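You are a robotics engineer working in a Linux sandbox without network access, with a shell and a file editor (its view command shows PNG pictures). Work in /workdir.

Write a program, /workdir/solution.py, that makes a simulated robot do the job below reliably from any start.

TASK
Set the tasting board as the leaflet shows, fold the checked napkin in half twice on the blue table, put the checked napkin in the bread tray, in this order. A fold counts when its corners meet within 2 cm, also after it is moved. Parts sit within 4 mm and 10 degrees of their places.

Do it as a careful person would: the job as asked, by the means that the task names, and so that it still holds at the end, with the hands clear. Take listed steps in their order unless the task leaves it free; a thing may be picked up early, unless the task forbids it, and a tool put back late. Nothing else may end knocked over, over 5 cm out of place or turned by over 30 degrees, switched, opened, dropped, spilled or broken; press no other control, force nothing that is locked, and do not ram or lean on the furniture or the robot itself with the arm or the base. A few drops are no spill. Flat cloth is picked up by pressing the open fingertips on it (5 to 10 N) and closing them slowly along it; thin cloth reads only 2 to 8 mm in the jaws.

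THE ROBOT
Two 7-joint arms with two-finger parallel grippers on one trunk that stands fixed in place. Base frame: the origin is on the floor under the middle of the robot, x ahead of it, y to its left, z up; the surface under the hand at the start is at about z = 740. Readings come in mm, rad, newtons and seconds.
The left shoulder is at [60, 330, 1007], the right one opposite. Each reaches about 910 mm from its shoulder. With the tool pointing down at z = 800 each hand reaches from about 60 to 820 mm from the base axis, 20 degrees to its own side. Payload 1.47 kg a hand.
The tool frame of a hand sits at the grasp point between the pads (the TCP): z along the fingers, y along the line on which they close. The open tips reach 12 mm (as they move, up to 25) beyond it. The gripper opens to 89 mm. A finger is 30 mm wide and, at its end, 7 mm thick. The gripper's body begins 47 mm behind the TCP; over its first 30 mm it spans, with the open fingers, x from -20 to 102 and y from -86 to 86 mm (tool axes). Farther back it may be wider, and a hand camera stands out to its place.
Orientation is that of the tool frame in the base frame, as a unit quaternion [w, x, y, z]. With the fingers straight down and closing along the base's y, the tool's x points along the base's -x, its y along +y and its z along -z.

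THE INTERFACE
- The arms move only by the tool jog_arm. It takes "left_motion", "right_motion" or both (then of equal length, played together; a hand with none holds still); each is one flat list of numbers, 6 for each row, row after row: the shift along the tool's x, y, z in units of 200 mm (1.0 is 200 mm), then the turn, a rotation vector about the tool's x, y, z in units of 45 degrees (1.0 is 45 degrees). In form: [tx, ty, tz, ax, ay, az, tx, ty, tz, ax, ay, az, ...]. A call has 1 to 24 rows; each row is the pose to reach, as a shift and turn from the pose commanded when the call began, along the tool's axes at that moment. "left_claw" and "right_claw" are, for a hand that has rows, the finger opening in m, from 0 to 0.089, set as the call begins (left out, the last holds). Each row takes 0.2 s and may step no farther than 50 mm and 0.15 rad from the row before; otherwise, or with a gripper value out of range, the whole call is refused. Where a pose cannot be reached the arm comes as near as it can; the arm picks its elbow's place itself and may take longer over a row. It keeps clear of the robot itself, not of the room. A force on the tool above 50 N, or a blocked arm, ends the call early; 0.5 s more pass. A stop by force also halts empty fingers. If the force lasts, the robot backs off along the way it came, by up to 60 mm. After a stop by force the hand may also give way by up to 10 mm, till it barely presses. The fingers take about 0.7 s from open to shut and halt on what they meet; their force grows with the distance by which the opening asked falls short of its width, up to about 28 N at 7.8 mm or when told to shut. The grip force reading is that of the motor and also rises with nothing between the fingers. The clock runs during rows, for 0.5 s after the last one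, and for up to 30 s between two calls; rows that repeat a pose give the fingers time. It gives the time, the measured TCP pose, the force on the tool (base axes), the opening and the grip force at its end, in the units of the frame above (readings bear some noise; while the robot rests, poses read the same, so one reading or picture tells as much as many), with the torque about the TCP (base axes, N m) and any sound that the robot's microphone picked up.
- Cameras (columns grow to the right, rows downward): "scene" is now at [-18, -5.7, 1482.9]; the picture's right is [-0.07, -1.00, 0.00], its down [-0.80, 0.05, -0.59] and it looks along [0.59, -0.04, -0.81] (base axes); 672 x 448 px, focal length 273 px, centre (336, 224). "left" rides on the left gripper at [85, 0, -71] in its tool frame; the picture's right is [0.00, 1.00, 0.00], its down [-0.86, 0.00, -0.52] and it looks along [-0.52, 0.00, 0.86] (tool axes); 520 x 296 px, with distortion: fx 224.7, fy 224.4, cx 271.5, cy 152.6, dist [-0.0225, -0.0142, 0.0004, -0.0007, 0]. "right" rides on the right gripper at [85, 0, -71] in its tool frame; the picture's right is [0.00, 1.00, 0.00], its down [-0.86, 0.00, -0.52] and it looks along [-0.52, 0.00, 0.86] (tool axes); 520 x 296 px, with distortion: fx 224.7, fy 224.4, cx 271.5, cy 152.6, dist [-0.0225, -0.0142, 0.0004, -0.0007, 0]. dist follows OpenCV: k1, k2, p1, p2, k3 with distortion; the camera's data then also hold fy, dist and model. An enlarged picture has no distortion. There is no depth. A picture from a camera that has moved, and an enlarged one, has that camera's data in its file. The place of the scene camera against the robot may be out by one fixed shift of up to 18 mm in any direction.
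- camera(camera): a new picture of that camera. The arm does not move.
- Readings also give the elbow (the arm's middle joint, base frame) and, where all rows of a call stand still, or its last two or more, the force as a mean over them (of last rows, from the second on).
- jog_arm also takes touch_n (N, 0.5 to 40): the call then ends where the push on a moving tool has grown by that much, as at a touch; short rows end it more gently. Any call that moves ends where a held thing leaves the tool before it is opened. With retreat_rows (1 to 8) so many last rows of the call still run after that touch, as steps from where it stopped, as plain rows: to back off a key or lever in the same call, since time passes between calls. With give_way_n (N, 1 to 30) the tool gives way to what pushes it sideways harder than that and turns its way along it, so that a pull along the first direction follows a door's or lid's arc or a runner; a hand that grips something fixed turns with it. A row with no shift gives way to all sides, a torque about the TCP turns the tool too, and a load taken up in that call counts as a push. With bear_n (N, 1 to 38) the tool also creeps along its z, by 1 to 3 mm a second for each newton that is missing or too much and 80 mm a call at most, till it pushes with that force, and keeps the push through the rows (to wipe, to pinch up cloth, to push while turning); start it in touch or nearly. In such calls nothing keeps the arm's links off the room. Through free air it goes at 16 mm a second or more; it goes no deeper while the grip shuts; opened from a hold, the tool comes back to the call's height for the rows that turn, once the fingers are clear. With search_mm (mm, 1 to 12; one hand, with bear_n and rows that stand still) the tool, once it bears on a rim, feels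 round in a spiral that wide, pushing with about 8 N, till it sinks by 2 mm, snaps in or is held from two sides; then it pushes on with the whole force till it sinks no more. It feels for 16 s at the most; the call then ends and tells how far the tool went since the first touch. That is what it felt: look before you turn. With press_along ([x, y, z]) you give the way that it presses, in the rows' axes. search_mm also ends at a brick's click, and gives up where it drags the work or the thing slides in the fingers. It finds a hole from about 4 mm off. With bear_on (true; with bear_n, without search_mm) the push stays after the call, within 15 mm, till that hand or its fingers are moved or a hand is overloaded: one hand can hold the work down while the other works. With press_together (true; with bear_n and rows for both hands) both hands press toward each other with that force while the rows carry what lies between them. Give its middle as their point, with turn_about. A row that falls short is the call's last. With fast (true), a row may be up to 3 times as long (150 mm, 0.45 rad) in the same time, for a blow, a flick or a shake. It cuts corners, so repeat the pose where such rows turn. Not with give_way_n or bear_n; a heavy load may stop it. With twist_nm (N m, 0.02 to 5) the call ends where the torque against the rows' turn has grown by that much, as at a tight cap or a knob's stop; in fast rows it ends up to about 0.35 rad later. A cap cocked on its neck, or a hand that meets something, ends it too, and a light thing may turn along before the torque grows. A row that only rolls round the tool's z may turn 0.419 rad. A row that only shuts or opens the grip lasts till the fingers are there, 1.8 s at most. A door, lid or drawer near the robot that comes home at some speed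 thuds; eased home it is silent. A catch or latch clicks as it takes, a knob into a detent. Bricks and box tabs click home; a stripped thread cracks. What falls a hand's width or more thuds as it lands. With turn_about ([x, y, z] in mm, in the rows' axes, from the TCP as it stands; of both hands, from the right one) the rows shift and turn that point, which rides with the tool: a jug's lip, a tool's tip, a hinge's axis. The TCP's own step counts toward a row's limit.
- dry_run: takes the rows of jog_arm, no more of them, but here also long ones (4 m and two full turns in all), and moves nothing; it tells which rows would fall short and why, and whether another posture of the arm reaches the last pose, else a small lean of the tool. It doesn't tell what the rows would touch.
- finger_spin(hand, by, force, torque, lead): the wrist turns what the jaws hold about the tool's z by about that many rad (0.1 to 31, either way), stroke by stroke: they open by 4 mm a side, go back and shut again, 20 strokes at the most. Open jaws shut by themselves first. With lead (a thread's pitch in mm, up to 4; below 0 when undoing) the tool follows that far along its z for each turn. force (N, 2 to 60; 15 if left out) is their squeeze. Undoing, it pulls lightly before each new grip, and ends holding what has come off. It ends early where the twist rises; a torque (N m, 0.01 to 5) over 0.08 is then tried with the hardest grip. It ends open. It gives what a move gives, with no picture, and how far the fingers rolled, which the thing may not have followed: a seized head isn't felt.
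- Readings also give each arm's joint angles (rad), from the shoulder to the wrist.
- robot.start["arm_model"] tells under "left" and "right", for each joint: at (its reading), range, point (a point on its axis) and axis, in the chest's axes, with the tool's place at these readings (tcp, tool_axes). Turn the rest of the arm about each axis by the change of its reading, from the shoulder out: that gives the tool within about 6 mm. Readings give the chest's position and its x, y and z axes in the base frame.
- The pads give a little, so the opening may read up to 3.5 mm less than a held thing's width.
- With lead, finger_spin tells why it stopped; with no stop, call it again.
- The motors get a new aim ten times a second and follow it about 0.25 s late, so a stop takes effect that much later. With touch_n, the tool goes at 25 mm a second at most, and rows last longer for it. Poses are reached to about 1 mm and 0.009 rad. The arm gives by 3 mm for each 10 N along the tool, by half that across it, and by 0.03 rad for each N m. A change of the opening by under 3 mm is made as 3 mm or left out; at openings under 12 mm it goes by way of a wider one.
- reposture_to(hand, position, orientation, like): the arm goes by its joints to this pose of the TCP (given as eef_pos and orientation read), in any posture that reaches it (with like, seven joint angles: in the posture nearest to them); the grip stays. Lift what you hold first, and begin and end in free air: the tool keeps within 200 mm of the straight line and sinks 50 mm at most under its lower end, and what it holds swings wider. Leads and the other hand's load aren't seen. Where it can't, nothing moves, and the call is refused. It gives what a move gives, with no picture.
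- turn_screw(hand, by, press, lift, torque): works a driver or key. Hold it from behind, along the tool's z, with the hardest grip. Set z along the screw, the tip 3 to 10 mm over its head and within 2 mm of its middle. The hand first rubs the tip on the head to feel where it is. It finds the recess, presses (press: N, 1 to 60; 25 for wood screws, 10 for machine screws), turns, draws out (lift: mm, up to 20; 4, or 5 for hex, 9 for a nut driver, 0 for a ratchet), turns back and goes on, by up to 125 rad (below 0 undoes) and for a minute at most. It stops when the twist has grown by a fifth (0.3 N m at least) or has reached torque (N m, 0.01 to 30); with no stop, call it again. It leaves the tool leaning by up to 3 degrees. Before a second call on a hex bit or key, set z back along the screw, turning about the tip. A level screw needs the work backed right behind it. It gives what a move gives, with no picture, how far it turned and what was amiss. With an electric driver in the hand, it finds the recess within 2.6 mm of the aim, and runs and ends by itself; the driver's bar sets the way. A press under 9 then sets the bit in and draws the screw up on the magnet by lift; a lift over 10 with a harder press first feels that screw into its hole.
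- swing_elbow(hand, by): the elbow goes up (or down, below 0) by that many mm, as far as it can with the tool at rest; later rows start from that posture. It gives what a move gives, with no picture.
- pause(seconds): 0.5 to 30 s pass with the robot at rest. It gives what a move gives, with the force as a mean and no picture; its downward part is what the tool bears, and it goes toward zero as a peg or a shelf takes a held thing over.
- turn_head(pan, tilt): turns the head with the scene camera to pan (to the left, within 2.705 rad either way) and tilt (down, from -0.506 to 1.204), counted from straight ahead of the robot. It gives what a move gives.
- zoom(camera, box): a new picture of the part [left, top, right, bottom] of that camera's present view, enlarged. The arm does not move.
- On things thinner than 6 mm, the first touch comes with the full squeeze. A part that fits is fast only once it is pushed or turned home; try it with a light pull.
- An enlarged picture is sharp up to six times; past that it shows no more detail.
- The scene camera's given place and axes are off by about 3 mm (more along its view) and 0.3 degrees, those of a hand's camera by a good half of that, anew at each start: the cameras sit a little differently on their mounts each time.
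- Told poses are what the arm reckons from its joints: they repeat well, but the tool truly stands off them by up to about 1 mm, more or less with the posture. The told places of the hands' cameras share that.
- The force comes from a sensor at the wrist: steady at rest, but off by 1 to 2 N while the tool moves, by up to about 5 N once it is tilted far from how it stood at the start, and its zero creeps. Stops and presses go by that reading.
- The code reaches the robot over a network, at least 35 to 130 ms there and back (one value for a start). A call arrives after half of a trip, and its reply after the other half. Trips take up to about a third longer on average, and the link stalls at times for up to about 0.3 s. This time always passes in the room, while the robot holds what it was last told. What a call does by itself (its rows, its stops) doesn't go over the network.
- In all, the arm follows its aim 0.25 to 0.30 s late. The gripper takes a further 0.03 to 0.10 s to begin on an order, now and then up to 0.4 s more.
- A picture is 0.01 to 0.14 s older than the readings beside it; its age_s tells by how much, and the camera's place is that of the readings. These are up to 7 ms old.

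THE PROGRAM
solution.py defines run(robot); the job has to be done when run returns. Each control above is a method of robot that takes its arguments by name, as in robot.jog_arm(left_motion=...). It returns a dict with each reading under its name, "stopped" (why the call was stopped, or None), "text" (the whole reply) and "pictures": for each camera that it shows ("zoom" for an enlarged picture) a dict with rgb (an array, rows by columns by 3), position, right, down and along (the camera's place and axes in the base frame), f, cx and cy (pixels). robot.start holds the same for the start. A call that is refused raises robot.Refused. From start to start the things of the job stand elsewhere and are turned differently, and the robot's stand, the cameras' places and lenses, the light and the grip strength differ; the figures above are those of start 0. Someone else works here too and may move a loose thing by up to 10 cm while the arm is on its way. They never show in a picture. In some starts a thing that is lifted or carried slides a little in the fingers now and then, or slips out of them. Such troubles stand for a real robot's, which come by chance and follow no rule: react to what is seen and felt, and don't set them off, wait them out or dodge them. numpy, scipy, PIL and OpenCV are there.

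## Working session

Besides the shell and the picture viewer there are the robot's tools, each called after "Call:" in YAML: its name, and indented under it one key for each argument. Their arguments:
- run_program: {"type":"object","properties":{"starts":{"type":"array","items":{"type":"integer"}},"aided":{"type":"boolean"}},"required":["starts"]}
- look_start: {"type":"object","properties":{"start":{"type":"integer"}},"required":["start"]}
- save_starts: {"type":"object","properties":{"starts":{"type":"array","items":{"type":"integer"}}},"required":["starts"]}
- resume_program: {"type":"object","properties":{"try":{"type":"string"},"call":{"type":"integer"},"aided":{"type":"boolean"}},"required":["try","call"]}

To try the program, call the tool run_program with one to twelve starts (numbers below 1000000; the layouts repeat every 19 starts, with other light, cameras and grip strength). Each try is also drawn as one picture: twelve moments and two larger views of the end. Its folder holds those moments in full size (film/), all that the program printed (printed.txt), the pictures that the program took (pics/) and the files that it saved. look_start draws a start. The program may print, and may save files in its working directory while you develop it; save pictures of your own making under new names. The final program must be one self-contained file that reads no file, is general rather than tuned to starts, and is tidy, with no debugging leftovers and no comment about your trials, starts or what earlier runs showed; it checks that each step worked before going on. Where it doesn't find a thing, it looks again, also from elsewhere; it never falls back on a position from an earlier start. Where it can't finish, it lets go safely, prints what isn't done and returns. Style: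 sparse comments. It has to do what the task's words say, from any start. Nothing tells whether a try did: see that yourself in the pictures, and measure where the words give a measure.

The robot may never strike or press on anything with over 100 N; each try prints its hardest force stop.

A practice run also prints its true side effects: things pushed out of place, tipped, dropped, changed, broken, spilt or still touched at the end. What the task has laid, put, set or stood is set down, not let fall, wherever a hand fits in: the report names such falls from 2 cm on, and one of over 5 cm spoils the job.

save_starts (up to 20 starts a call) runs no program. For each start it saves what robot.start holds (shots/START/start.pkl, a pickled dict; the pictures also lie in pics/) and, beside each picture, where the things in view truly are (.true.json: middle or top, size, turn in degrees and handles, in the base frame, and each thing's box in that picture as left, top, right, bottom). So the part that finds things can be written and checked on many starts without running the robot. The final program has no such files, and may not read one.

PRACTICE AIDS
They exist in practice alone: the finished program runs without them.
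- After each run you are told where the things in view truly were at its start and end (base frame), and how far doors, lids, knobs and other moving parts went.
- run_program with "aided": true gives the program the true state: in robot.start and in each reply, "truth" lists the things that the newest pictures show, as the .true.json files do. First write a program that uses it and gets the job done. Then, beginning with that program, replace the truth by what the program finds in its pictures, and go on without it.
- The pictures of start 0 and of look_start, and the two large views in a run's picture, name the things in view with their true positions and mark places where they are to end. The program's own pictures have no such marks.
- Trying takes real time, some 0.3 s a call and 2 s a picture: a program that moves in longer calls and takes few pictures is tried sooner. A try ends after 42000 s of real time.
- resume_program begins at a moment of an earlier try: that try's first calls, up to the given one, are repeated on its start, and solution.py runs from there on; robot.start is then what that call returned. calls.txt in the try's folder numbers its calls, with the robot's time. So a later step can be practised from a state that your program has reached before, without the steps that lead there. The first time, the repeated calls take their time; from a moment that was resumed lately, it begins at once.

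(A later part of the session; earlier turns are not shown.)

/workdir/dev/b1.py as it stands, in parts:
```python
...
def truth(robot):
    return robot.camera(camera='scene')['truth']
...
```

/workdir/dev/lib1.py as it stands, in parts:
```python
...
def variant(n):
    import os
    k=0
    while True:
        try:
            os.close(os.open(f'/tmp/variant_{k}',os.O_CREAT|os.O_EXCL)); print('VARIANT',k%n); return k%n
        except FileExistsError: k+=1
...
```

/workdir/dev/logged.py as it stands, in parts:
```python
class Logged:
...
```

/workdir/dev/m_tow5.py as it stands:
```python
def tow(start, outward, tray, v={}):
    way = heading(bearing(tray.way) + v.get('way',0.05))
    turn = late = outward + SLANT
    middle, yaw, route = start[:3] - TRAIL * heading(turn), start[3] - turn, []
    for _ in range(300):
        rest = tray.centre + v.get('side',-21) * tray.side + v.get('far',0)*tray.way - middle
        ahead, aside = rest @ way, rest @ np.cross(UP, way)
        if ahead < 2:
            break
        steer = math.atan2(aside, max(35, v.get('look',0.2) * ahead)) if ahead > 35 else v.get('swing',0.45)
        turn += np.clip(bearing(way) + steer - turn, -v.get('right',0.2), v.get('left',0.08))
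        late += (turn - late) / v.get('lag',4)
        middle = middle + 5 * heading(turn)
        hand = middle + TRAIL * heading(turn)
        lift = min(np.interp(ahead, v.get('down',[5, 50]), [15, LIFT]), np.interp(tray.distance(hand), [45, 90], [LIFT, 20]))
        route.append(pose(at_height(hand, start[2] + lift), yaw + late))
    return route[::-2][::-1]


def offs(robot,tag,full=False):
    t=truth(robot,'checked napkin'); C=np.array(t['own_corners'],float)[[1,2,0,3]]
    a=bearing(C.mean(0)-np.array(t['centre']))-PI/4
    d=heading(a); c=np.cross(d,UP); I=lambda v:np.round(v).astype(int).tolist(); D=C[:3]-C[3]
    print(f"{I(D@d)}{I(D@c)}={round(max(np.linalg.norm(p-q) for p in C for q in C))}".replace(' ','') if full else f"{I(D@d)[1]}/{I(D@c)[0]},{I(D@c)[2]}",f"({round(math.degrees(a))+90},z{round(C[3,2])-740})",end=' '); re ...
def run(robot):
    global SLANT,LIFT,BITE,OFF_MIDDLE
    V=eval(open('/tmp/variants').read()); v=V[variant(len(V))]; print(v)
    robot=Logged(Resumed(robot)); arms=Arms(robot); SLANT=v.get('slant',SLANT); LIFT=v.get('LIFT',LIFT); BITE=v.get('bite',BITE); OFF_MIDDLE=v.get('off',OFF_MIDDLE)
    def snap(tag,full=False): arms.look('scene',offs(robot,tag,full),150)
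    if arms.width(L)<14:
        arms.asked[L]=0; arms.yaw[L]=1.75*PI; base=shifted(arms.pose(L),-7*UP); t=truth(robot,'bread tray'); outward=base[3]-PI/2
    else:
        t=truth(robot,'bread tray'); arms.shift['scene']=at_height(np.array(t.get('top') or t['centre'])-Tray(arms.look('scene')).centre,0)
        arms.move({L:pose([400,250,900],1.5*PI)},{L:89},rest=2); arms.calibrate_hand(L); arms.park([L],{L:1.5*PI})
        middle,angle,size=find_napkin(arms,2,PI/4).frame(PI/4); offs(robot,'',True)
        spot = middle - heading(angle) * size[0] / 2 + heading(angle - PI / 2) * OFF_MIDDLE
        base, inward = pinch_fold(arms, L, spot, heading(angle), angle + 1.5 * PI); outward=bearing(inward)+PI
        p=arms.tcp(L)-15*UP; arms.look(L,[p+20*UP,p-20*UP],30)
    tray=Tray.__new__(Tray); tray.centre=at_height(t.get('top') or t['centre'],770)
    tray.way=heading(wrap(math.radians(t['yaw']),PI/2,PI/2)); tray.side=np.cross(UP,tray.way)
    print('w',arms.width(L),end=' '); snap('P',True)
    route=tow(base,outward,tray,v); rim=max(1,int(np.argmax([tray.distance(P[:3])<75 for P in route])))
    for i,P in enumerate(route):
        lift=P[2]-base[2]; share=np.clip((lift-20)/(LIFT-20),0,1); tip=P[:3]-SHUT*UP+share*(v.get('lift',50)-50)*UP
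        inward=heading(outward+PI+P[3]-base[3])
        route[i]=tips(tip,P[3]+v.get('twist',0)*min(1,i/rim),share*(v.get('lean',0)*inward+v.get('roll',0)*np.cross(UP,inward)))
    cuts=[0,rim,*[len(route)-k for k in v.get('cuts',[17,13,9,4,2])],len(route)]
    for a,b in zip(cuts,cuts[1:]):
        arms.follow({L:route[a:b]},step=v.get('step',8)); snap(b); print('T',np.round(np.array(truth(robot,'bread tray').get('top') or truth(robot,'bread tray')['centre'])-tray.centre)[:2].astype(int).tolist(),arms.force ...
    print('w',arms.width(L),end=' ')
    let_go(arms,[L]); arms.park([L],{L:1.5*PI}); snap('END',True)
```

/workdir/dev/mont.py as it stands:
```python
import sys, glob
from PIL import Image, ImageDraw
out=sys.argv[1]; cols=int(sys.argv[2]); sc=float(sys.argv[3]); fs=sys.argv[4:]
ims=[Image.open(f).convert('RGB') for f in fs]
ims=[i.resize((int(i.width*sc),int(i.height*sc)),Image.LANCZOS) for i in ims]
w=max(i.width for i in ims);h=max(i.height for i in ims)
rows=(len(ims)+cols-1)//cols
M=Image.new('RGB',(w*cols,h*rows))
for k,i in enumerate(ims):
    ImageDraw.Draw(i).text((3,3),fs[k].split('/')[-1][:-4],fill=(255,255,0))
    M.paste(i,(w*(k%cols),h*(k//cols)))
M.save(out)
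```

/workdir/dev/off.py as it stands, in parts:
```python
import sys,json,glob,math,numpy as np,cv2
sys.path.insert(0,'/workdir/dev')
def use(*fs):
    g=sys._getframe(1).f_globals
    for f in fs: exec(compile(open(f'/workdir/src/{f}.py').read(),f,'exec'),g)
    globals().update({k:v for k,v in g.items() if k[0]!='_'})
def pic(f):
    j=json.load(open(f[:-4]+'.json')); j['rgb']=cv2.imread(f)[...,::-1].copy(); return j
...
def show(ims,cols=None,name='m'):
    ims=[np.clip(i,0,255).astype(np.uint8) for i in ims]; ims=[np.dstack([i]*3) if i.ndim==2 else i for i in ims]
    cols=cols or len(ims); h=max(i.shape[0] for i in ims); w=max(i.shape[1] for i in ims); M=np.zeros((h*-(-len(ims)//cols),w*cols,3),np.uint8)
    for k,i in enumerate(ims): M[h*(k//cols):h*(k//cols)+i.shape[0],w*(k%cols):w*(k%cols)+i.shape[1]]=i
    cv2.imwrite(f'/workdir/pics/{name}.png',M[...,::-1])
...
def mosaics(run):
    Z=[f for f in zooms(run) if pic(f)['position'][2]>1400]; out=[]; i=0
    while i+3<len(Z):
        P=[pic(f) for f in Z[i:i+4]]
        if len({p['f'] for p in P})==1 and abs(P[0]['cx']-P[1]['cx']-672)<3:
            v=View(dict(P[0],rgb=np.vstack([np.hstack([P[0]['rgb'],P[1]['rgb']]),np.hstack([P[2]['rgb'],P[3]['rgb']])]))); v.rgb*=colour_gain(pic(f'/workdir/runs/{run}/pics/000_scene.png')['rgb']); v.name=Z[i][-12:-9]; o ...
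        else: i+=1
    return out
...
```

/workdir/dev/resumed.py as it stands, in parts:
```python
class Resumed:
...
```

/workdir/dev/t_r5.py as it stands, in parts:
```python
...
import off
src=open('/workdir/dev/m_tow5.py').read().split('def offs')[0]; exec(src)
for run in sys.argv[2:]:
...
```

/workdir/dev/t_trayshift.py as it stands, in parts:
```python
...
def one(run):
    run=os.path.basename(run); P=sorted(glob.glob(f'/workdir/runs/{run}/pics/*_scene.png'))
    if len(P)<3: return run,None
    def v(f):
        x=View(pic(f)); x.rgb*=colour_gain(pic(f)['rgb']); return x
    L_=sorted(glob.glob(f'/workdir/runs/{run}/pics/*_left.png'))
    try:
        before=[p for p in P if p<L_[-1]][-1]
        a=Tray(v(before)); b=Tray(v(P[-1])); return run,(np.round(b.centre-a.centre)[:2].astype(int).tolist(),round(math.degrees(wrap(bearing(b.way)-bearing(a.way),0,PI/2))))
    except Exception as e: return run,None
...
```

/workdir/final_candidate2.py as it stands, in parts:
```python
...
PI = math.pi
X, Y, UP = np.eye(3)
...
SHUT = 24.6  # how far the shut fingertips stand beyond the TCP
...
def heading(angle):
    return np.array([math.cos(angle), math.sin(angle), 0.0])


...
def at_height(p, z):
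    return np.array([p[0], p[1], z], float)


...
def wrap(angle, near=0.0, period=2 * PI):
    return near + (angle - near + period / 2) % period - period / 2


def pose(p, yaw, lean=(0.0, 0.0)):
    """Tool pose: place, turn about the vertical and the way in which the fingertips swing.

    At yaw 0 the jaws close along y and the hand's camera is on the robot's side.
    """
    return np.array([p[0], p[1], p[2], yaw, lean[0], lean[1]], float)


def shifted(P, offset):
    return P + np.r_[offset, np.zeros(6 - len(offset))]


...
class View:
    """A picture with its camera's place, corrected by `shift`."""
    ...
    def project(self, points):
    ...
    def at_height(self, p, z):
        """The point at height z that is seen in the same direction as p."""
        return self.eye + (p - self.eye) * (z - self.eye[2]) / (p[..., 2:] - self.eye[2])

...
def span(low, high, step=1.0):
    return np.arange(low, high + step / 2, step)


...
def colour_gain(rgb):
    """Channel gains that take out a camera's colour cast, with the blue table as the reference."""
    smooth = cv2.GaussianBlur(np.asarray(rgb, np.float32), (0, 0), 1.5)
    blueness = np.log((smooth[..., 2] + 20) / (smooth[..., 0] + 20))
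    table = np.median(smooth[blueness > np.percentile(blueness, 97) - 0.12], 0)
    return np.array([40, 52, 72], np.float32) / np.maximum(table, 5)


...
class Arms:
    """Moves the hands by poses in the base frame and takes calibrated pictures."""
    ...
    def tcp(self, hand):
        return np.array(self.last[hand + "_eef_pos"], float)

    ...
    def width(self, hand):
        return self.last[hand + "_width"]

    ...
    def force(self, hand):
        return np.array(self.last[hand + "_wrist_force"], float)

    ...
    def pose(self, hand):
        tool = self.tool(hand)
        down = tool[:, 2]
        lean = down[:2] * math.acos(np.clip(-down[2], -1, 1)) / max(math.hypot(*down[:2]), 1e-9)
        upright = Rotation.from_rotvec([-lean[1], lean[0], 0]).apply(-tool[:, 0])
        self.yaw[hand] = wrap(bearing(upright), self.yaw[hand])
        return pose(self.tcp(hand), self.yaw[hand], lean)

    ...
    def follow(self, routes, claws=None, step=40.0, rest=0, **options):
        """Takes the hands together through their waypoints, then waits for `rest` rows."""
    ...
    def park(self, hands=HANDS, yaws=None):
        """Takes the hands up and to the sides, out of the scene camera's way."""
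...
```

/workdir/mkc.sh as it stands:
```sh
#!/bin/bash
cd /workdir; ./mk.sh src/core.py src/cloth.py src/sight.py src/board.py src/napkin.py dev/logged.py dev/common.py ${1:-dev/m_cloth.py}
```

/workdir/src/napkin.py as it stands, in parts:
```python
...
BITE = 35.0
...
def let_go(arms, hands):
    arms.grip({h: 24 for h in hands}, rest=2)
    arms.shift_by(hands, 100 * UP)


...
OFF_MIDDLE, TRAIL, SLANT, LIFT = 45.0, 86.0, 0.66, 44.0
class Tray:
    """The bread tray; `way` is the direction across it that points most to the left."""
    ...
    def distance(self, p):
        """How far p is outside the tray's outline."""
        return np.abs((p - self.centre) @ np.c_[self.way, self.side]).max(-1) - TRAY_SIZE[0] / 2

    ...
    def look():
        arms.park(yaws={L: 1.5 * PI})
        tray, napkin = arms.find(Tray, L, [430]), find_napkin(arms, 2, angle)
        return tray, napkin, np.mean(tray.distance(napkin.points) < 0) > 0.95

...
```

```bash
cd /workdir && python3 - <<'EOF'
s=open('dev/m_tow5.py').read()
head=s[:s.index('def run(robot)')]
head=head.replace("lift = min(np.interp(ahead, v.get('down',[5, 50]), [15, LIFT]), np.interp(tray.distance(hand), [45, 90], [LIFT, 20]))",
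 "high = np.interp(tray.distance(hand), *v.get('prof',([45, 90], [LIFT, 20]))); lift = np.interp(ahead, v.get('down',[5, 50]), [v.get('end',19), high])")
open('dev/m_tow6.py','w').write(head+'''
def run(robot):
    global SLANT,LIFT,BITE,OFF_MIDDLE
    V=eval(open('/tmp/variants').read()); v=V[variant(len(V))]; print(v)
    robot=Logged(Resumed(robot)); arms=Arms(robot); SLANT=v.get('slant',SLANT); LIFT=v.get('LIFT',LIFT)
    def snap(tag,full=False): arms.look('scene',offs(robot,tag,full),150)
    arms.asked[L]=0; arms.yaw[L]=1.75*PI; base=shifted(arms.pose(L),-7*UP); t=truth(robot,'bread tray'); outward=base[3]-PI/2
    tray=Tray.__new__(Tray); tray.centre=at_height(t.get('top') or t['centre'],770)
    tray.way=heading(wrap(math.radians(t['yaw']),PI/2,PI/2)); tray.side=np.cross(UP,tray.way)
    print('w',arms.width(L),end=' '); snap('P',True)
    route=tow(base,outward,tray,v); D=np.array([tray.distance(P[:3]) for P in route]); rim=max(1,int(np.argmax(D<75)))
    cuts=sorted({0,rim,*[int(np.argmax(D<d))+1 for d in v.get('at',[45,30,15,0,-15,-40])],*[len(route)-k for k in v.get('cuts',[9,4])],len(route)})
    for a,b in zip(cuts,cuts[1:]):
        arms.follow({L:route[a:b]},step=v.get('step',8)); t=truth(robot,'bread tray')
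        print(f'd{D[b-1]:.0f} z{arms.tcp(L)[2]-SHUT:.0f}',np.round(np.array(t.get('top') or t['centre'])-tray.centre)[:2].astype(int).tolist(),str(arms.force(L).round(1).tolist()).replace(' ',''),end='; ')
        if v.get('sideview'):
            p=route[int(np.argmax(D<15))][:3]
            if b==rim:
                d=heading(0.35); P=pose(at_height(p-150*d,805),2*PI+.35,.7*d)
                arms.follow({R:[pose([420,-150,960],2*PI),shifted(P,100*UP),P]})
            elif D[b-1]>-50 and b<len(route)-9: arms.look(R,[at_height(p,740),at_height(p,800)],55)
    print('w',arms.width(L),end=' ')
    if v.get('sideview'): arms.park([R])
    let_go(arms,[L]); arms.park([L],{L:1.5*PI}); snap('END',True)
''')
EOF
./mkc.sh dev/m_tow6.py; rm -f /tmp/variant_*; echo "[dict(sideview=1),dict(LIFT=36)]" > /tmp/variants
```

```text
(no output)
```

Call:
resume_program:
  try: "169_start198"
  call: 359
  aided: true

```text
start 198: the program ran to its end; ended at 552 s after 45 calls; force stops 0; side effects: none; picture: runs/175_start198/film.png
truly, at the start (base frame, mm): beer tasting board middle [628.0, -309.0, 751.0], turned -86.0 degrees; tasting glass middle [380.0, -339.0, 784.0], turned -169.0 degrees; wheat beer card middle [320.0, -358.0, 770.0], turned -90.0 degrees; tasting glass middle [457.0, -457.0, 784.0], turned -77.0 degrees; pale beer card middle [320.0, -226.0, 770.0], turned -90.0 degrees; tasting glass middle [507.0, -342.0, 784.0], turned -175.0 degrees; amber beer card middle [320.0, -424.0, 770.0], turned -90.0 degrees; tasting glass middle [262.0, -256.0, 784.0], turned 85.0 degrees; hoppy beer card middle [320.0, -292.0, 770.0], turned -90.0 degrees; checked napkin middle [497.0, 40.0, 740.0], its own corners [[319.0, 234.0, 741.0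], [306.0, -128.0, 741.0], [666.0, -148.0, 741.0], [679.0, 215.0, 741.0]], 100% lying open; blue table top [595.0, 20.0, 740.0], turned -90.0 degrees; bread tray top [574.0, 402.0, 745.0], turned -87.0 degrees
truly, at the end (base frame, mm): beer tasting board middle [628.0, -309.0, 751.0], turned -86.0 degrees; tasting glass middle [642.0, -271.0, 793.0], turned -169.0 degrees; wheat beer card middle [578.0, -205.0, 774.0], turned -86.0 degrees; tasting glass middle [653.0, -414.0, 793.0], turned -77.0 degrees; pale beer card middle [583.0, -276.0, 774.0], turned -86.0 degrees; tasting glass middle [647.0, -343.0, 793.0], turned -175.0 degrees; amber beer card middle [589.0, -348.0, 774.0], turned -86.0 degrees; tasting glass middle [637.0, -199.0, 793.0], turned 35.0 degrees; hoppy beer card middle [594.0, -420.0, 774.0], turned -86.0 degrees; checked napkin middle [577.0, 407.0, 749.0], its own corners [[651.0, 307.0, 746.0], [652.0, 303.0, 748.0], [655.0, 310.0, 751.0], [650.0, 322.0, 746.0]], 26% lying open; blue table top [595.0, 20.0, 740.0], turned -90.0 degrees; bread tray top [574.0, 402.0, 745.0], turned -87.0 degrees; domed lid middle [480.0, 885.0, 748.0], turned -90.0 degrees; bread tray middle [574.0, 402.0, 755.0], turned -87.0 degrees
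{'sideview': 1}
w 11.2 [15,14,12][-6,-10,-5]=18 (140,z1) d76 z770 [0, 0] [-0.2,-0.2,-0.1]; d42 z787 [0, 0] [-0.3,-0.1,0.0]; d20 z787 [0, 0] [-0.2,-0.2,0.0]; d8 z786 [0, 0] [0.0,-0.5,0.3]; d-3 z787 [0, 0] [-0.3,-0.4,0.3]; d-24 z786 [0, 0] [-0.1,-0.1,0.3]; d-44 z787 [0, 0] [-0.1,-0.2,0.1]; d-106 z786 [0, 0] [-0.2,-0.1,-0.4]; d-81 z784 [0, 0] [-0.1,0.1,-0.1]; d-53 z762 [0, 0] [-0.1,0.0,0.3]; w 2.4 [19,11,15][-4,-6,-3]=19 (-7,z6)
```

Call:
resume_program:
  try: "169_start198"
  call: 359
  aided: true

```text
start 198: the program ran to its end; ended at 534 s after 35 calls; force stops 0; side effects: none; picture: runs/176_start198/film.png
truly, at the start (base frame, mm): beer tasting board middle [628.0, -309.0, 751.0], turned -86.0 degrees; tasting glass middle [380.0, -339.0, 784.0], turned -169.0 degrees; wheat beer card middle [320.0, -358.0, 770.0], turned -90.0 degrees; tasting glass middle [457.0, -457.0, 784.0], turned -77.0 degrees; pale beer card middle [320.0, -226.0, 770.0], turned -90.0 degrees; tasting glass middle [507.0, -342.0, 784.0], turned -175.0 degrees; amber beer card middle [320.0, -424.0, 770.0], turned -90.0 degrees; tasting glass middle [262.0, -256.0, 784.0], turned 85.0 degrees; hoppy beer card middle [320.0, -292.0, 770.0], turned -90.0 degrees; checked napkin middle [497.0, 40.0, 740.0], its own corners [[319.0, 234.0, 741.0], [306.0, -128.0, 741.0], [666.0, -148.0, 741.0], [679.0, 215.0, 741.0]], 100% lying open; blue table top [595.0, 20.0, 740.0], turned -90.0 degrees; bread tray top [574.0, 402.0, 745.0], turned -87.0 degrees
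truly, at the end (base frame, mm): beer tasting board middle [628.0, -309.0, 751.0], turned -86.0 degrees; tasting glass middle [642.0, -271.0, 793.0], turned -169.0 degrees; wheat beer card middle [578.0, -205.0, 774.0], turned -86.0 degrees; tasting glass middle [653.0, -414.0, 793.0], turned -77.0 degrees; pale beer card middle [583.0, -276.0, 774.0], turned -86.0 degrees; tasting glass middle [647.0, -343.0, 793.0], turned -175.0 degrees; amber beer card middle [589.0, -348.0, 774.0], turned -86.0 degrees; tasting glass middle [637.0, -199.0, 793.0], turned 35.0 degrees; hoppy beer card middle [594.0, -420.0, 774.0], turned -86.0 degrees; checked napkin middle [580.0, 412.0, 744.0], its own corners [[656.0, 315.0, 741.0], [656.0, 312.0, 742.0], [660.0, 316.0, 746.0], [652.0, 329.0, 741.0]], 26% lying open; blue table top [595.0, 20.0, 740.0], turned -90.0 degrees; bread tray top [516.0, 625.0, 745.0], turned -86.0 degrees; bread tray middle [516.0, 625.0, 755.0], turned -86.0 degrees; domed lid middle [480.0, 885.0, 748.0], turned -90.0 degrees
{'LIFT': 36}
w 11.2 [15,14,12][-6,-10,-5]=18 (140,z1) d76 z767 [0, 0] [-0.3,-0.3,0.0]; d42 z780 [0, 0] [0.1,-0.4,-0.2]; d20 z778 [0, 2] [0.0,-1.1,0.7]; d8 z779 [-4, 13] [0.0,-1.0,0.5]; d-3 z779 [-7, 22] [0.0,-0.8,0.5]; d-24 z779 [-12, 41] [-0.1,-0.9,0.5]; d-44 z779 [-19, 60] [0.2,-0.8,0.6]; d-106 z779 [-36, 135] [0.0,-0.8,0.2]; d-81 z777 [-46, 184] [0.2,-0.7,1.4]; d-53 z762 [-59, 212] [0.9,-0.9,2.7]; w 2.4 [16,12,14][-6,-9,-5]=17 (-6,z1)
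```

```bash
cd /workdir; python3 dev/mont.py pics/m.png 3 0.9 $(ls runs/175_start198/pics/*zoom.png | sed -n 2,7p)
```

```text
(no output)
```

View /workdir/pics/m.png

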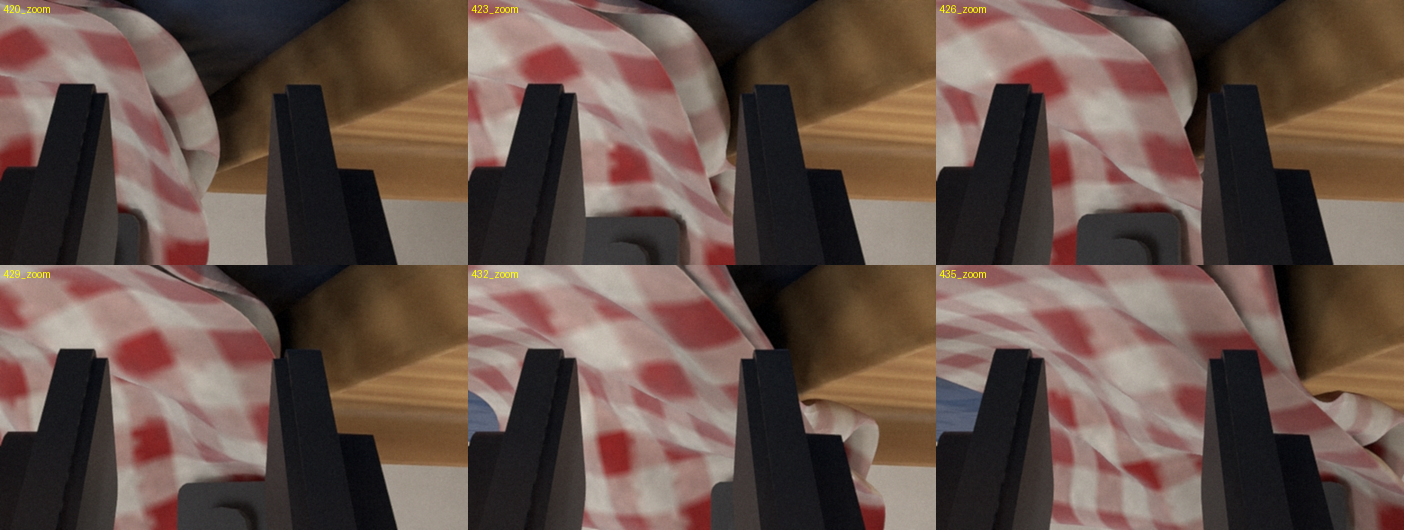

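```bash
cd /workdir && rm -f /tmp/variant_*; echo "[dict(prof=([-70,-20,30,95],[44,58,58,20]))]" > /tmp/variants
```

```text
(no output)
```

Call:
resume_program:
  try: "169_start198"
  call: 359
  aided: true

```text
start 198: the program ran to its end; ended at 534 s after 35 calls; force stops 0; side effects: none; picture: runs/177_start198/film.png
truly, at the start (base frame, mm): beer tasting board middle [628.0, -309.0, 751.0], turned -86.0 degrees; tasting glass middle [380.0, -339.0, 784.0], turned -169.0 degrees; wheat beer card middle [320.0, -358.0, 770.0], turned -90.0 degrees; tasting glass middle [457.0, -457.0, 784.0], turned -77.0 degrees; pale beer card middle [320.0, -226.0, 770.0], turned -90.0 degrees; tasting glass middle [507.0, -342.0, 784.0], turned -175.0 degrees; amber beer card middle [320.0, -424.0, 770.0], turned -90.0 degrees; tasting glass middle [262.0, -256.0, 784.0], turned 85.0 degrees; hoppy beer card middle [320.0, -292.0, 770.0], turned -90.0 degrees; checked napkin middle [497.0, 40.0, 740.0], its own corners [[319.0, 234.0, 741.0], [306.0, -128.0, 741.0], [666.0, -148.0, 741.0], [679.0, 215.0, 741.0]], 100% lying open; blue table top [595.0, 20.0, 740.0], turned -90.0 degrees; bread tray top [574.0, 402.0, 745.0], turned -87.0 degrees
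truly, at the end (base frame, mm): beer tasting board middle [628.0, -309.0, 751.0], turned -86.0 degrees; tasting glass middle [642.0, -271.0, 793.0], turned -169.0 degrees; wheat beer card middle [578.0, -205.0, 774.0], turned -86.0 degrees; tasting glass middle [653.0, -414.0, 793.0], turned -77.0 degrees; pale beer card middle [583.0, -276.0, 774.0], turned -86.0 degrees; tasting glass middle [647.0, -343.0, 793.0], turned -175.0 degrees; amber beer card middle [589.0, -348.0, 774.0], turned -86.0 degrees; tasting glass middle [637.0, -199.0, 793.0], turned 35.0 degrees; hoppy beer card middle [594.0, -420.0, 774.0], turned -86.0 degrees; checked napkin middle [578.0, 406.0, 749.0], its own corners [[649.0, 305.0, 746.0], [651.0, 302.0, 747.0], [655.0, 309.0, 751.0], [649.0, 320.0, 746.0]], 26% lying open; blue table top [595.0, 20.0, 740.0], turned -90.0 degrees; bread tray top [574.0, 402.0, 745.0], turned -87.0 degrees; domed lid middle [480.0, 885.0, 748.0], turned -90.0 degrees; bread tray middle [574.0, 402.0, 755.0], turned -87.0 degrees
{'prof': ([-70, -20, 30, 95], [44, 58, 58, 20])}
w 11.2 [15,14,12][-6,-10,-5]=18 (140,z1) d76 z774 [0, 0] [-0.1,-0.2,-0.1]; d42 z793 [0, 0] [-0.3,-0.1,-0.2]; d20 z801 [0, 0] [-0.3,-0.2,0.1]; d8 z801 [0, 0] [-0.3,-0.3,0.1]; d-3 z801 [0, 0] [-0.3,0.1,0.2]; d-24 z800 [0, 0] [-0.3,-0.1,0.1]; d-44 z794 [0, 0] [0.1,-0.3,0.1]; d-106 z788 [0, 0] [-0.2,-0.2,-0.1]; d-81 z782 [0, 0] [-0.2,-0.3,-0.1]; d-53 z762 [0, 0] [0.1,-0.1,0.8]; w 2.4 [18,10,15][-4,-7,-2]=18 (-8,z6)
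```

Call:
resume_program:
  try: "169_start200"
  call: 379
  aided: true

```text
start 200: the program crashed; ended at 516 s after 5 calls; force stops 0; side effects: bread napkin is still touched; picture: runs/178_start200/film.png
truly, at the start (base frame, mm): beer tasting board middle [666.0, -297.0, 751.0], turned -101.0 degrees; tasting glass middle [515.0, -176.0, 784.0], turned 23.0 degrees; wheat beer card middle [370.0, -308.0, 770.0], turned -90.0 degrees; tasting glass middle [321.0, -152.0, 784.0], turned -11.0 degrees; pale beer card middle [370.0, -175.0, 770.0], turned -90.0 degrees; tasting glass middle [496.0, -290.0, 784.0], turned -99.0 degrees; amber beer card middle [370.0, -374.0, 770.0], turned -90.0 degrees; tasting glass middle [429.0, -403.0, 784.0], turned 141.0 degrees; hoppy beer card middle [370.0, -242.0, 770.0], turned -90.0 degrees; checked napkin middle [547.0, 102.0, 740.0], its own corners [[366.0, 293.0, 741.0], [360.0, -70.0, 741.0], [719.0, -83.0, 741.0], [725.0, 281.0, 741.0]], 100% lying open; blue table top [645.0, 70.0, 740.0], turned -90.0 degrees; bread tray top [477.0, 481.0, 745.0], turned -110.0 degrees
truly, at the end (base frame, mm): beer tasting board middle [666.0, -297.0, 751.0], turned -101.0 degrees; tasting glass middle [702.0, -194.0, 793.0], turned 23.0 degrees; wheat beer card middle [645.0, -183.0, 774.0], turned -101.0 degrees; tasting glass middle [689.0, -264.0, 793.0], turned -61.0 degrees; pale beer card middle [631.0, -253.0, 774.0], turned -101.0 degrees; tasting glass middle [676.0, -335.0, 793.0], turned -99.0 degrees; amber beer card middle [618.0, -325.0, 774.0], turned -101.0 degrees; tasting glass middle [662.0, -406.0, 793.0], turned 141.0 degrees; hoppy beer card middle [605.0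, -395.0, 774.0], turned -101.0 degrees; checked napkin middle [602.0, 98.0, 744.0], its own corners [[586.0, 218.0, 742.0], [589.0, 221.0, 742.0], [584.0, 223.0, 745.0], [584.0, 206.0, 741.0]], 26% lying open; blue table top [645.0, 70.0, 740.0], turned -90.0 degrees; leaflet middle [880.0, -218.0, 873.0], turned -90.0 degrees
{'prof': ([-70, -20, 30, 95], [44, 58, 58, 20])}
Traceback (most recent call last):
  File "solution.py", line 1711, in run
    tray=Tray.__new__(Tray); tray.centre=at_height(t.get('top') or t['centre'],770)
                                                   ^^^^^
AttributeError: 'NoneType' object has no attribute 'get'
```

Call:
resume_program:
  try: "125_start144"
  call: 362
  aided: true

```text
start 144: the program ran to its end; ended at 530 s after 35 calls; force stops 0; side effects: none; picture: runs/179_start144/film.png
truly, at the start (base frame, mm): beer tasting board middle [638.0, -420.0, 751.0], turned -88.0 degrees; tasting glass middle [423.0, -342.0, 784.0], turned 39.0 degrees; wheat beer card middle [320.0, -458.0, 770.0], turned -90.0 degrees; tasting glass middle [270.0, -293.0, 784.0], turned 65.0 degrees; pale beer card middle [320.0, -326.0, 770.0], turned -90.0 degrees; tasting glass middle [250.0, -419.0, 784.0], turned -108.0 degrees; amber beer card middle [320.0, -524.0, 770.0], turned -90.0 degrees; tasting glass middle [407.0, -505.0, 784.0], turned 98.0 degrees; hoppy beer card middle [320.0, -392.0, 770.0], turned -90.0 degrees; checked napkin middle [496.0, -57.0, 740.0], its own corners [[314.0, 133.0, 741.0], [309.0, -230.0, 741.0], [669.0, -241.0, 741.0], [673.0, 122.0, 741.0]], 100% lying open; blue table top [595.0, -80.0, 740.0], turned -90.0 degrees; bread tray top [525.0, 330.0, 745.0], turned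 -78.0 degrees; bread tray middle [525.0, 330.0, 755.0], turned -78.0 degrees
truly, at the end (base frame, mm): beer tasting board middle [638.0, -420.0, 751.0], turned -88.0 degrees; tasting glass middle [650.0, -310.0, 793.0], turned 39.0 degrees; wheat beer card middle [592.0, -313.0, 774.0], turned -88.0 degrees; tasting glass middle [652.0, -382.0, 793.0], turned 25.0 degrees; pale beer card middle [595.0, -386.0, 774.0], turned -88.0 degrees; tasting glass middle [655.0, -454.0, 793.0], turned -108.0 degrees; amber beer card middle [600.0, -458.0, 774.0], turned -88.0 degrees; tasting glass middle [657.0, -526.0, 793.0], turned 97.0 degrees; hoppy beer card middle [600.0, -529.0, 774.0], turned -88.0 degrees; checked napkin middle [520.0, 336.0, 748.0], its own corners [[597.0, 233.0, 747.0], [592.0, 236.0, 748.0], [601.0, 250.0, 750.0], [597.0, 244.0, 746.0]], 26% lying open; blue table top [595.0, -80.0, 740.0], turned -90.0 degrees; bread tray top [525.0, 330.0, 745.0], turned -78.0 degrees; domed lid middle [480.0, 785.0, 748.0], turned -90.0 degrees; domed lid middle [570.0, 785.0, 748.0], turned -90.0 degrees; bread tray middle [525.0, 330.0, 755.0], turned -78.0 degrees
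{'prof': ([-70, -20, 30, 95], [44, 58, 58, 20])}
w 6.8 [13,8,12][-3,-9,-6]=13 (142,z1) d92 z764 [0, 0] [-0.2,-0.5,0.1]; d40 z794 [0, 0] [0.1,0.0,0.2]; d29 z800 [0, 0] [-0.3,-0.3,-0.2]; d5 z801 [0, 0] [-0.2,-0.4,-0.2]; d-7 z800 [0, 0] [-0.6,0.2,-0.1]; d-19 z801 [0, 0] [0.4,-0.4,-0.2]; d-43 z793 [0, 0] [0.0,-0.2,-0.2]; d-105 z787 [0, 0] [-0.1,-0.1,-0.2]; d-80 z782 [0, 0] [-0.2,0.0,-0.3]; d-53 z762 [0, 0] [-0.1,0.2,0.3]; w 2.8 [8,-6,11][4,-3,-1]=18 (-6,z6)
```

Call:
resume_program:
  try: "147_start160"
  call: 489
  aided: true

```text
start 160: the program ran to its end; ended at 676 s after 35 calls; force stops 0; side effects: none; picture: runs/180_start160/film.png
truly, at the start (base frame, mm): beer tasting board middle [627.0, -309.0, 751.0], turned -86.0 degrees; tasting glass middle [380.0, -339.0, 784.0], turned -169.0 degrees; wheat beer card middle [320.0, -358.0, 770.0], turned -90.0 degrees; tasting glass middle [456.0, -457.0, 784.0], turned -77.0 degrees; pale beer card middle [320.0, -226.0, 770.0], turned -90.0 degrees; tasting glass middle [506.0, -342.0, 784.0], turned -175.0 degrees; amber beer card middle [320.0, -424.0, 770.0], turned -90.0 degrees; tasting glass middle [262.0, -256.0, 784.0], turned 85.0 degrees; hoppy beer card middle [320.0, -292.0, 770.0], turned -90.0 degrees; checked napkin middle [497.0, 40.0, 740.0], its own corners [[319.0, 234.0, 741.0], [306.0, -128.0, 741.0], [666.0, -148.0, 741.0], [679.0, 215.0, 741.0]], 100% lying open; blue table top [595.0, 20.0, 740.0], turned -90.0 degrees; bread tray top [574.0, 402.0, 745.0], turned -87.0 degrees
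truly, at the end (base frame, mm): beer tasting board middle [628.0, -309.0, 751.0], turned -86.0 degrees; tasting glass middle [642.0, -272.0, 793.0], turned -169.0 degrees; wheat beer card middle [578.0, -204.0, 774.0], turned -86.0 degrees; tasting glass middle [652.0, -415.0, 793.0], turned -76.0 degrees; pale beer card middle [583.0, -276.0, 774.0], turned -86.0 degrees; tasting glass middle [647.0, -342.0, 793.0], turned -175.0 degrees; amber beer card middle [588.0, -347.0, 774.0], turned 94.0 degrees; tasting glass middle [635.0, -200.0, 793.0], turned 35.0 degrees; hoppy beer card middle [593.0, -421.0, 774.0], turned -86.0 degrees; checked napkin middle [570.0, 408.0, 748.0], its own corners [[639.0, 300.0, 747.0], [628.0, 303.0, 749.0], [635.0, 311.0, 753.0], [639.0, 309.0, 746.0]], 27% lying open; blue table top [595.0, 20.0, 740.0], turned -90.0 degrees; bread tray top [574.0, 402.0, 745.0], turned -87.0 degrees; domed lid middle [480.0, 885.0, 748.0], turned -90.0 degrees; bread tray middle [574.0, 402.0, 755.0], turned -87.0 degrees
{'prof': ([-70, -20, 30, 95], [44, 58, 58, 20])}
w 3.2 [11,4,12][1,-6,-6]=13 (140,z1) d76 z773 [0, 0] [0.0,-0.1,-0.5]; d42 z792 [0, 0] [-0.2,0.0,-0.7]; d19 z800 [0, 0] [0.1,-0.2,-0.8]; d8 z799 [0, 0] [0.0,-0.2,-0.6]; d-3 z799 [0, 0] [0.1,-0.2,-0.7]; d-24 z799 [0, 0] [0.0,-0.2,-0.6]; d-45 z793 [0, 0] [0.1,-0.4,-0.7]; d-106 z785 [0, 0] [-0.1,-0.3,-0.7]; d-80 z782 [0, 0] [0.0,-0.4,-0.6]; d-53 z760 [0, 0] [-0.1,-0.3,-0.5]; w 3.2 [8,-1,9][9,4,-2]=13 (-12,z6)
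```

```bash
cd /workdir; grep -n "def find_block" -A32 src/sight.py; grep -n "def outline_marks" -A22 src/sight.py; grep -n "def fit_edges" -A34 src/sight.py; cat src/cloth.py
```

```text
83:def find_block(view, size, top, name, least=0.55):
84-    """Middle and turn of the wooden block of that size on the blue table."""
85-    points = grid((top + TABLE) / 2 * UP, X, span(100, 1000, 4), Y, span(-850, 850, 4))
86-    rgb = view.sample(points)
87-    wood = (is_wood(rgb) & table_top(rgb)).astype(np.float32)
88-    table = is_table(rgb).astype(np.float32)
89-    offsets = grid(np.zeros(3), X, span(-220, 220, 4), Y, span(-220, 220, 4))
90-    best = (0.0, None, None)
91-    for angle in span(0, PI, PI / 45):
92-        out = np.max([np.abs(offsets @ heading(angle + a)) - s / 2 for a, s in zip((0, PI / 2), size)], 0)
93-        inside, band = (m.astype(np.float32) / m.sum() for m in (out < 0, (out > 6) & (out < 26)))
94-        score = cv2.filter2D(wood, -1, inside - band) + 0.3 * cv2.filter2D(table, -1, band)
95-        if score.max() > best[0]:
96-            best = (score.max(), at_height(points.reshape(-1, 3)[score.argmax()], top), angle)
97-    if best[0] < least:
98-        raise Failed(f"the {name} is not in sight")
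99-    return best[1:]
100-
101-
102-class Board:
103-    """The tasting board: `along` runs from the first place to the last, `front` to the slots."""
104-
105-    def __init__(self, centre, angle):
106-        self.centre, self.angle = centre, angle
107-        self.along, self.front = heading(angle), heading(angle - PI / 2)
108-        self.wells = [centre + u * self.along - 16 * self.front for u in PLACES]
109-        self.slots = [centre + u * self.along + 40 * self.front for u in PLACES]
110-
111-    def distance(self, p):
112-        """How far p is outside the board's outline."""
113-        return np.max([abs((p - self.centre) @ a) - s / 2 for a, s in zip((self.along, self.front), BOARD_SIZE)], 0)
114-
115-    def fitted(self, view, radius=0, play=0.5):
73:def outline_marks(view, centre, angle, size):
74-    """Marks on the silhouette of a wooden block that stands on the table, its top's middle at `centre`."""
75-    marks = []
76-    for n, t, depth, length in ((X, Y, *size), (-X, Y, *size), (Y, X, *size[::-1]), (-Y, X, *size[::-1])):
77-        facing = (view.eye - centre) @ heading(angle + bearing(n)) > depth / 2
78-        edge = n * depth / 2 + facing * (TABLE - centre[2]) * UP
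79-        marks += [(edge + s * t, n, [-0.5, 0, 0.5]) for s in span(24 - length / 2, length / 2 - 24, 6)]
80-    return marks
81-
82-
83-def find_block(view, size, top, name, least=0.55):
84-    """Middle and turn of the wooden block of that size on the blue table."""
85-    points = grid((top + TABLE) / 2 * UP, X, span(100, 1000, 4), Y, span(-850, 850, 4))
86-    rgb = view.sample(points)
87-    wood = (is_wood(rgb) & table_top(rgb)).astype(np.float32)
88-    table = is_table(rgb).astype(np.float32)
89-    offsets = grid(np.zeros(3), X, span(-220, 220, 4), Y, span(-220, 220, 4))
90-    best = (0.0, None, None)
91-    for angle in span(0, PI, PI / 45):
92-        out = np.max([np.abs(offsets @ heading(angle + a)) - s / 2 for a, s in zip((0, PI / 2), size)], 0)
93-        inside, band = (m.astype(np.float32) / m.sum() for m in (out < 0, (out > 6) & (out < 26)))
94-        score = cv2.filter2D(wood, -1, inside - band) + 0.3 * cv2.filter2D(table, -1, band)
95-        if score.max() > best[0]:
53:def fit_edges(view, centre, angle, marks, reaches, play=0.5):
54-    """Shifts and turns a model till its marks lie on edges; also returns the normals of those that do.
55-
56-    A mark is a point, its outward normal and the mix of log colours that rises across it.
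57-    """
58-    points, normals, mixes = (np.array(m, float) for m in zip(*marks))
59-    for reach in reaches:
60-        turn = Rotation.from_rotvec(angle * UP)
61-        p, n, steps = turn.apply(points), turn.apply(normals), span(-reach, reach, 0.2)
62-        colours = np.log(view.sample(centre + p[:, None] + steps[:, None] * n[:, None]) + 6)
63-        rise = ndimage.gaussian_filter1d((colours * mixes[:, None]).sum(2), 3, axis=1, order=1)
64-        clear = (rise.max(1) > 0.015) & view.sees(centre + p, 4)
65-        if clear.sum() < 12:
66-            return centre, angle, n[:0]
67-        found = np.array([peak(r) for r in rise]) * 0.2 - reach
68-        change, good = robust_solve(np.c_[n[:, :2], np.cross(p, n)[:, 2]][clear], found[clear], play)
69-        centre, angle = centre + [*change[:2], 0], angle + change[2]
70-    return centre, angle, n[clear][good]
71-
72-
73-def outline_marks(view, centre, angle, size):
74-    """Marks on the silhouette of a wooden block that stands on the table, its top's middle at `centre`."""
75-    marks = []
76-    for n, t, depth, length in ((X, Y, *size), (-X, Y, *size), (Y, X, *size[::-1]), (-Y, X, *size[::-1])):
77-        facing = (view.eye - centre) @ heading(angle + bearing(n)) > depth / 2
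78-        edge = n * depth / 2 + facing * (TABLE - centre[2]) * UP
79-        marks += [(edge + s * t, n, [-0.5, 0, 0.5]) for s in span(24 - length / 2, length / 2 - 24, 6)]
80-    return marks
81-
82-
83-def find_block(view, size, top, name, least=0.55):
84-    """Middle and turn of the wooden block of that size on the blue table."""
85-    points = grid((top + TABLE) / 2 * UP, X, span(100, 1000, 4), Y, span(-850, 850, 4))
86-    rgb = view.sample(points)
87-    wood = (is_wood(rgb) & table_top(rgb)).astype(np.float32)


# ---------------------------------------------------------------- seeing the napkin

NAPKIN, CHECK = 360.0, 15.0
CLOTH = TABLE + 1


def largest(mask):
    labels, count = ndimage.label(mask)
    return labels == 1 + np.argmax(np.bincount(labels.ravel())[1:]) if count else mask


class Cloth:
    """The napkin's outline and checks as a picture shows them around a point."""

    def __init__(self, view, near, radius, step=1.0):
        self.view, self.origin, self.radius, self.step = view, np.array(near, float), radius, step
        steps = span(-radius, radius, step)
        points = grid(self.origin, X, steps, Y, steps)
        r, g, b = channels(cv2.GaussianBlur(view.sample(points), (0, 0), 0.8))
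        red = ndimage.binary_opening((r > 1.65 * g) & (g < 1.4 * b) & (r > 25), np.ones((int(4 / step),) * 2))
        near_red = ndimage.distance_transform_edt(~red) * step < 25 if red.any() else red
        mask = near_red & (r > 0.88 * b) & ((g < 1.33 * b) | (r > 2 * g)) & ((r > 1.3 * g) | (r > 60))
        mask = ndimage.binary_opening(mask & view.sees(points), np.ones((int(3 / step),) * 2))
        self.mask = ndimage.binary_fill_holes(largest(ndimage.binary_closing(mask, np.ones((3, 3)))))
        self.points = points[self.mask]
        self.area = len(self.points) * step ** 2

    def frame(self, turn=0.0):
        """Middle, turn (the one nearest to `turn`) and size of the rectangle round the outline."""
        angle = wrap(math.radians(cv2.minAreaRect(self.points[:, :2].astype(np.float32))[2]), turn, PI / 2)
        ahead, left = heading(angle), heading(angle + PI / 2)
        uv = (self.points - self.origin) @ np.array([ahead, left]).T
        middle = (uv.min(0) + uv.max(0)) / 2
        return self.origin + middle[0] * ahead + middle[1] * left, angle, np.ptp(uv, axis=0)

    def corner(self, outward):
        if not self.area:
            raise Failed("the napkin is not where it was")
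        return self.points[np.argmax(self.points @ outward)] + 0.5 * self.step * unit(outward)

    def covers(self, points):
        index = ((points - self.origin)[..., :2] + self.radius) / self.step
        return ndimage.map_coordinates(self.mask.astype(np.float32), np.moveaxis(index, -1, 0), order=1) > 0.5

    def edge(self, p, outward, reach=25.0):
        """Where the outline crosses the line through p, within `reach` of it."""
        steps = span(-reach, reach, self.step / 2)
        inside = self.covers(p + steps[:, None] * outward)
        if not inside.any() or inside[-1]:
            raise Failed("the napkin's edge is not where it was")
        return p + steps[np.flatnonzero(inside)[-1]] * outward

    def check_line(self, p, along, sign=None):
        """The border between two checks nearest to p, and its sign: +1 where red follows white."""
        steps = span(-2.2 * CHECK, 2.2 * CHECK, 0.5)
        r, g, _ = channels(self.view.sample(grid(p, along, steps, np.cross(UP, along), span(-10, 10, 0.5))))
        redness, window = np.log(r / g).mean(1), np.hanning(len(steps))
        wave = np.sum(window * (redness - np.average(redness, weights=window)) * np.exp(-1j * PI * steps / CHECK))
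        rising = -np.angle(wave) * CHECK / PI - CHECK / 2
        offsets = {1: wrap(rising, 0, 2 * CHECK), -1: wrap(rising + CHECK, 0, 2 * CHECK)}
        sign = sign or min(offsets, key=lambda s: abs(offsets[s]))
        return p + offsets[sign] * along, sign


def find_napkin(arms, folds, turn=0.0):
    """The napkin, which has to have the size that so many folds give it."""
    def outline(view):
        napkin = Cloth(view, [520, 100, CLOTH + 4 * folds], 600, 2.0)
        if napkin.area < 8000:
            raise Failed("the napkin is not in sight")
        middle, _, size = napkin.frame()
        radius = np.linalg.norm(size) / 2 + 10
        napkin = Cloth(arms.look(view.camera, middle, radius), middle, radius + 20)
        wanted = NAPKIN / np.array([[1, 1], [1, 2], [2, 2]][folds])
        if np.abs(napkin.frame(turn)[2] - 1.03 * wanted).max() > 25 or napkin.area < 0.8 * wanted.prod():
            raise Failed(f"the napkin does not lie {('open', 'folded once', 'folded twice')[folds]}")
        return napkin

    return arms.find(outline, L, [60, 430])
```

```bash
cd /workdir && cat > dev/t_trayview.py <<'EOF'
import sys,os; sys.path.insert(0,'/workdir/dev')
from off import *
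use('core','cloth','sight','board','napkin')
def v(f):
    x=View(pic(f)); x.rgb*=colour_gain(pic(f.rsplit('/',1)[0]+'/000_scene.png')['rgb']); return x
ims=[]
for run in sys.argv[1:]:
    P=sorted(glob.glob(f'/workdir/runs/{run}/pics/*_scene.png')); L_=sorted(glob.glob(f'/workdir/runs/{run}/pics/*_left.png'))
    for f in ([p for p in P if p<L_[-1]][-2],P[-2]):
        w=v(f); t=Tray(w); c=w.project(t.centre).astype(int); sc=2
        im=np.ascontiguousarray(np.clip(cv2.resize(w.rgb*1.3,None,fx=sc,fy=sc),0,255).astype(np.uint8))
        for s in(-1,1):
            for u in span(-120,120,20):
                for p in (t.centre+s*127.5*t.way+u*t.side,t.centre+s*127.5*t.side+u*t.way): cv2.circle(im,tuple(int(x) for x in w.project(p)*sc),1,(0,255,0),-1)
        im=np.ascontiguousarray(im[(c[1]-60)*sc:(c[1]+60)*sc,max(0,c[0]-80)*sc:(c[0]+80)*sc]); cv2.putText(im,f'{run[9:]} {t.centre[:2].round()}',(3,14),0,.5,(255,255,0)); ims.append(im)
show(ims,4)
EOF
python3 dev/t_trayview.py 121_start134 143_start153 163_start189 163_start191 157_start180 147_start162
```

```text
(no output)
```

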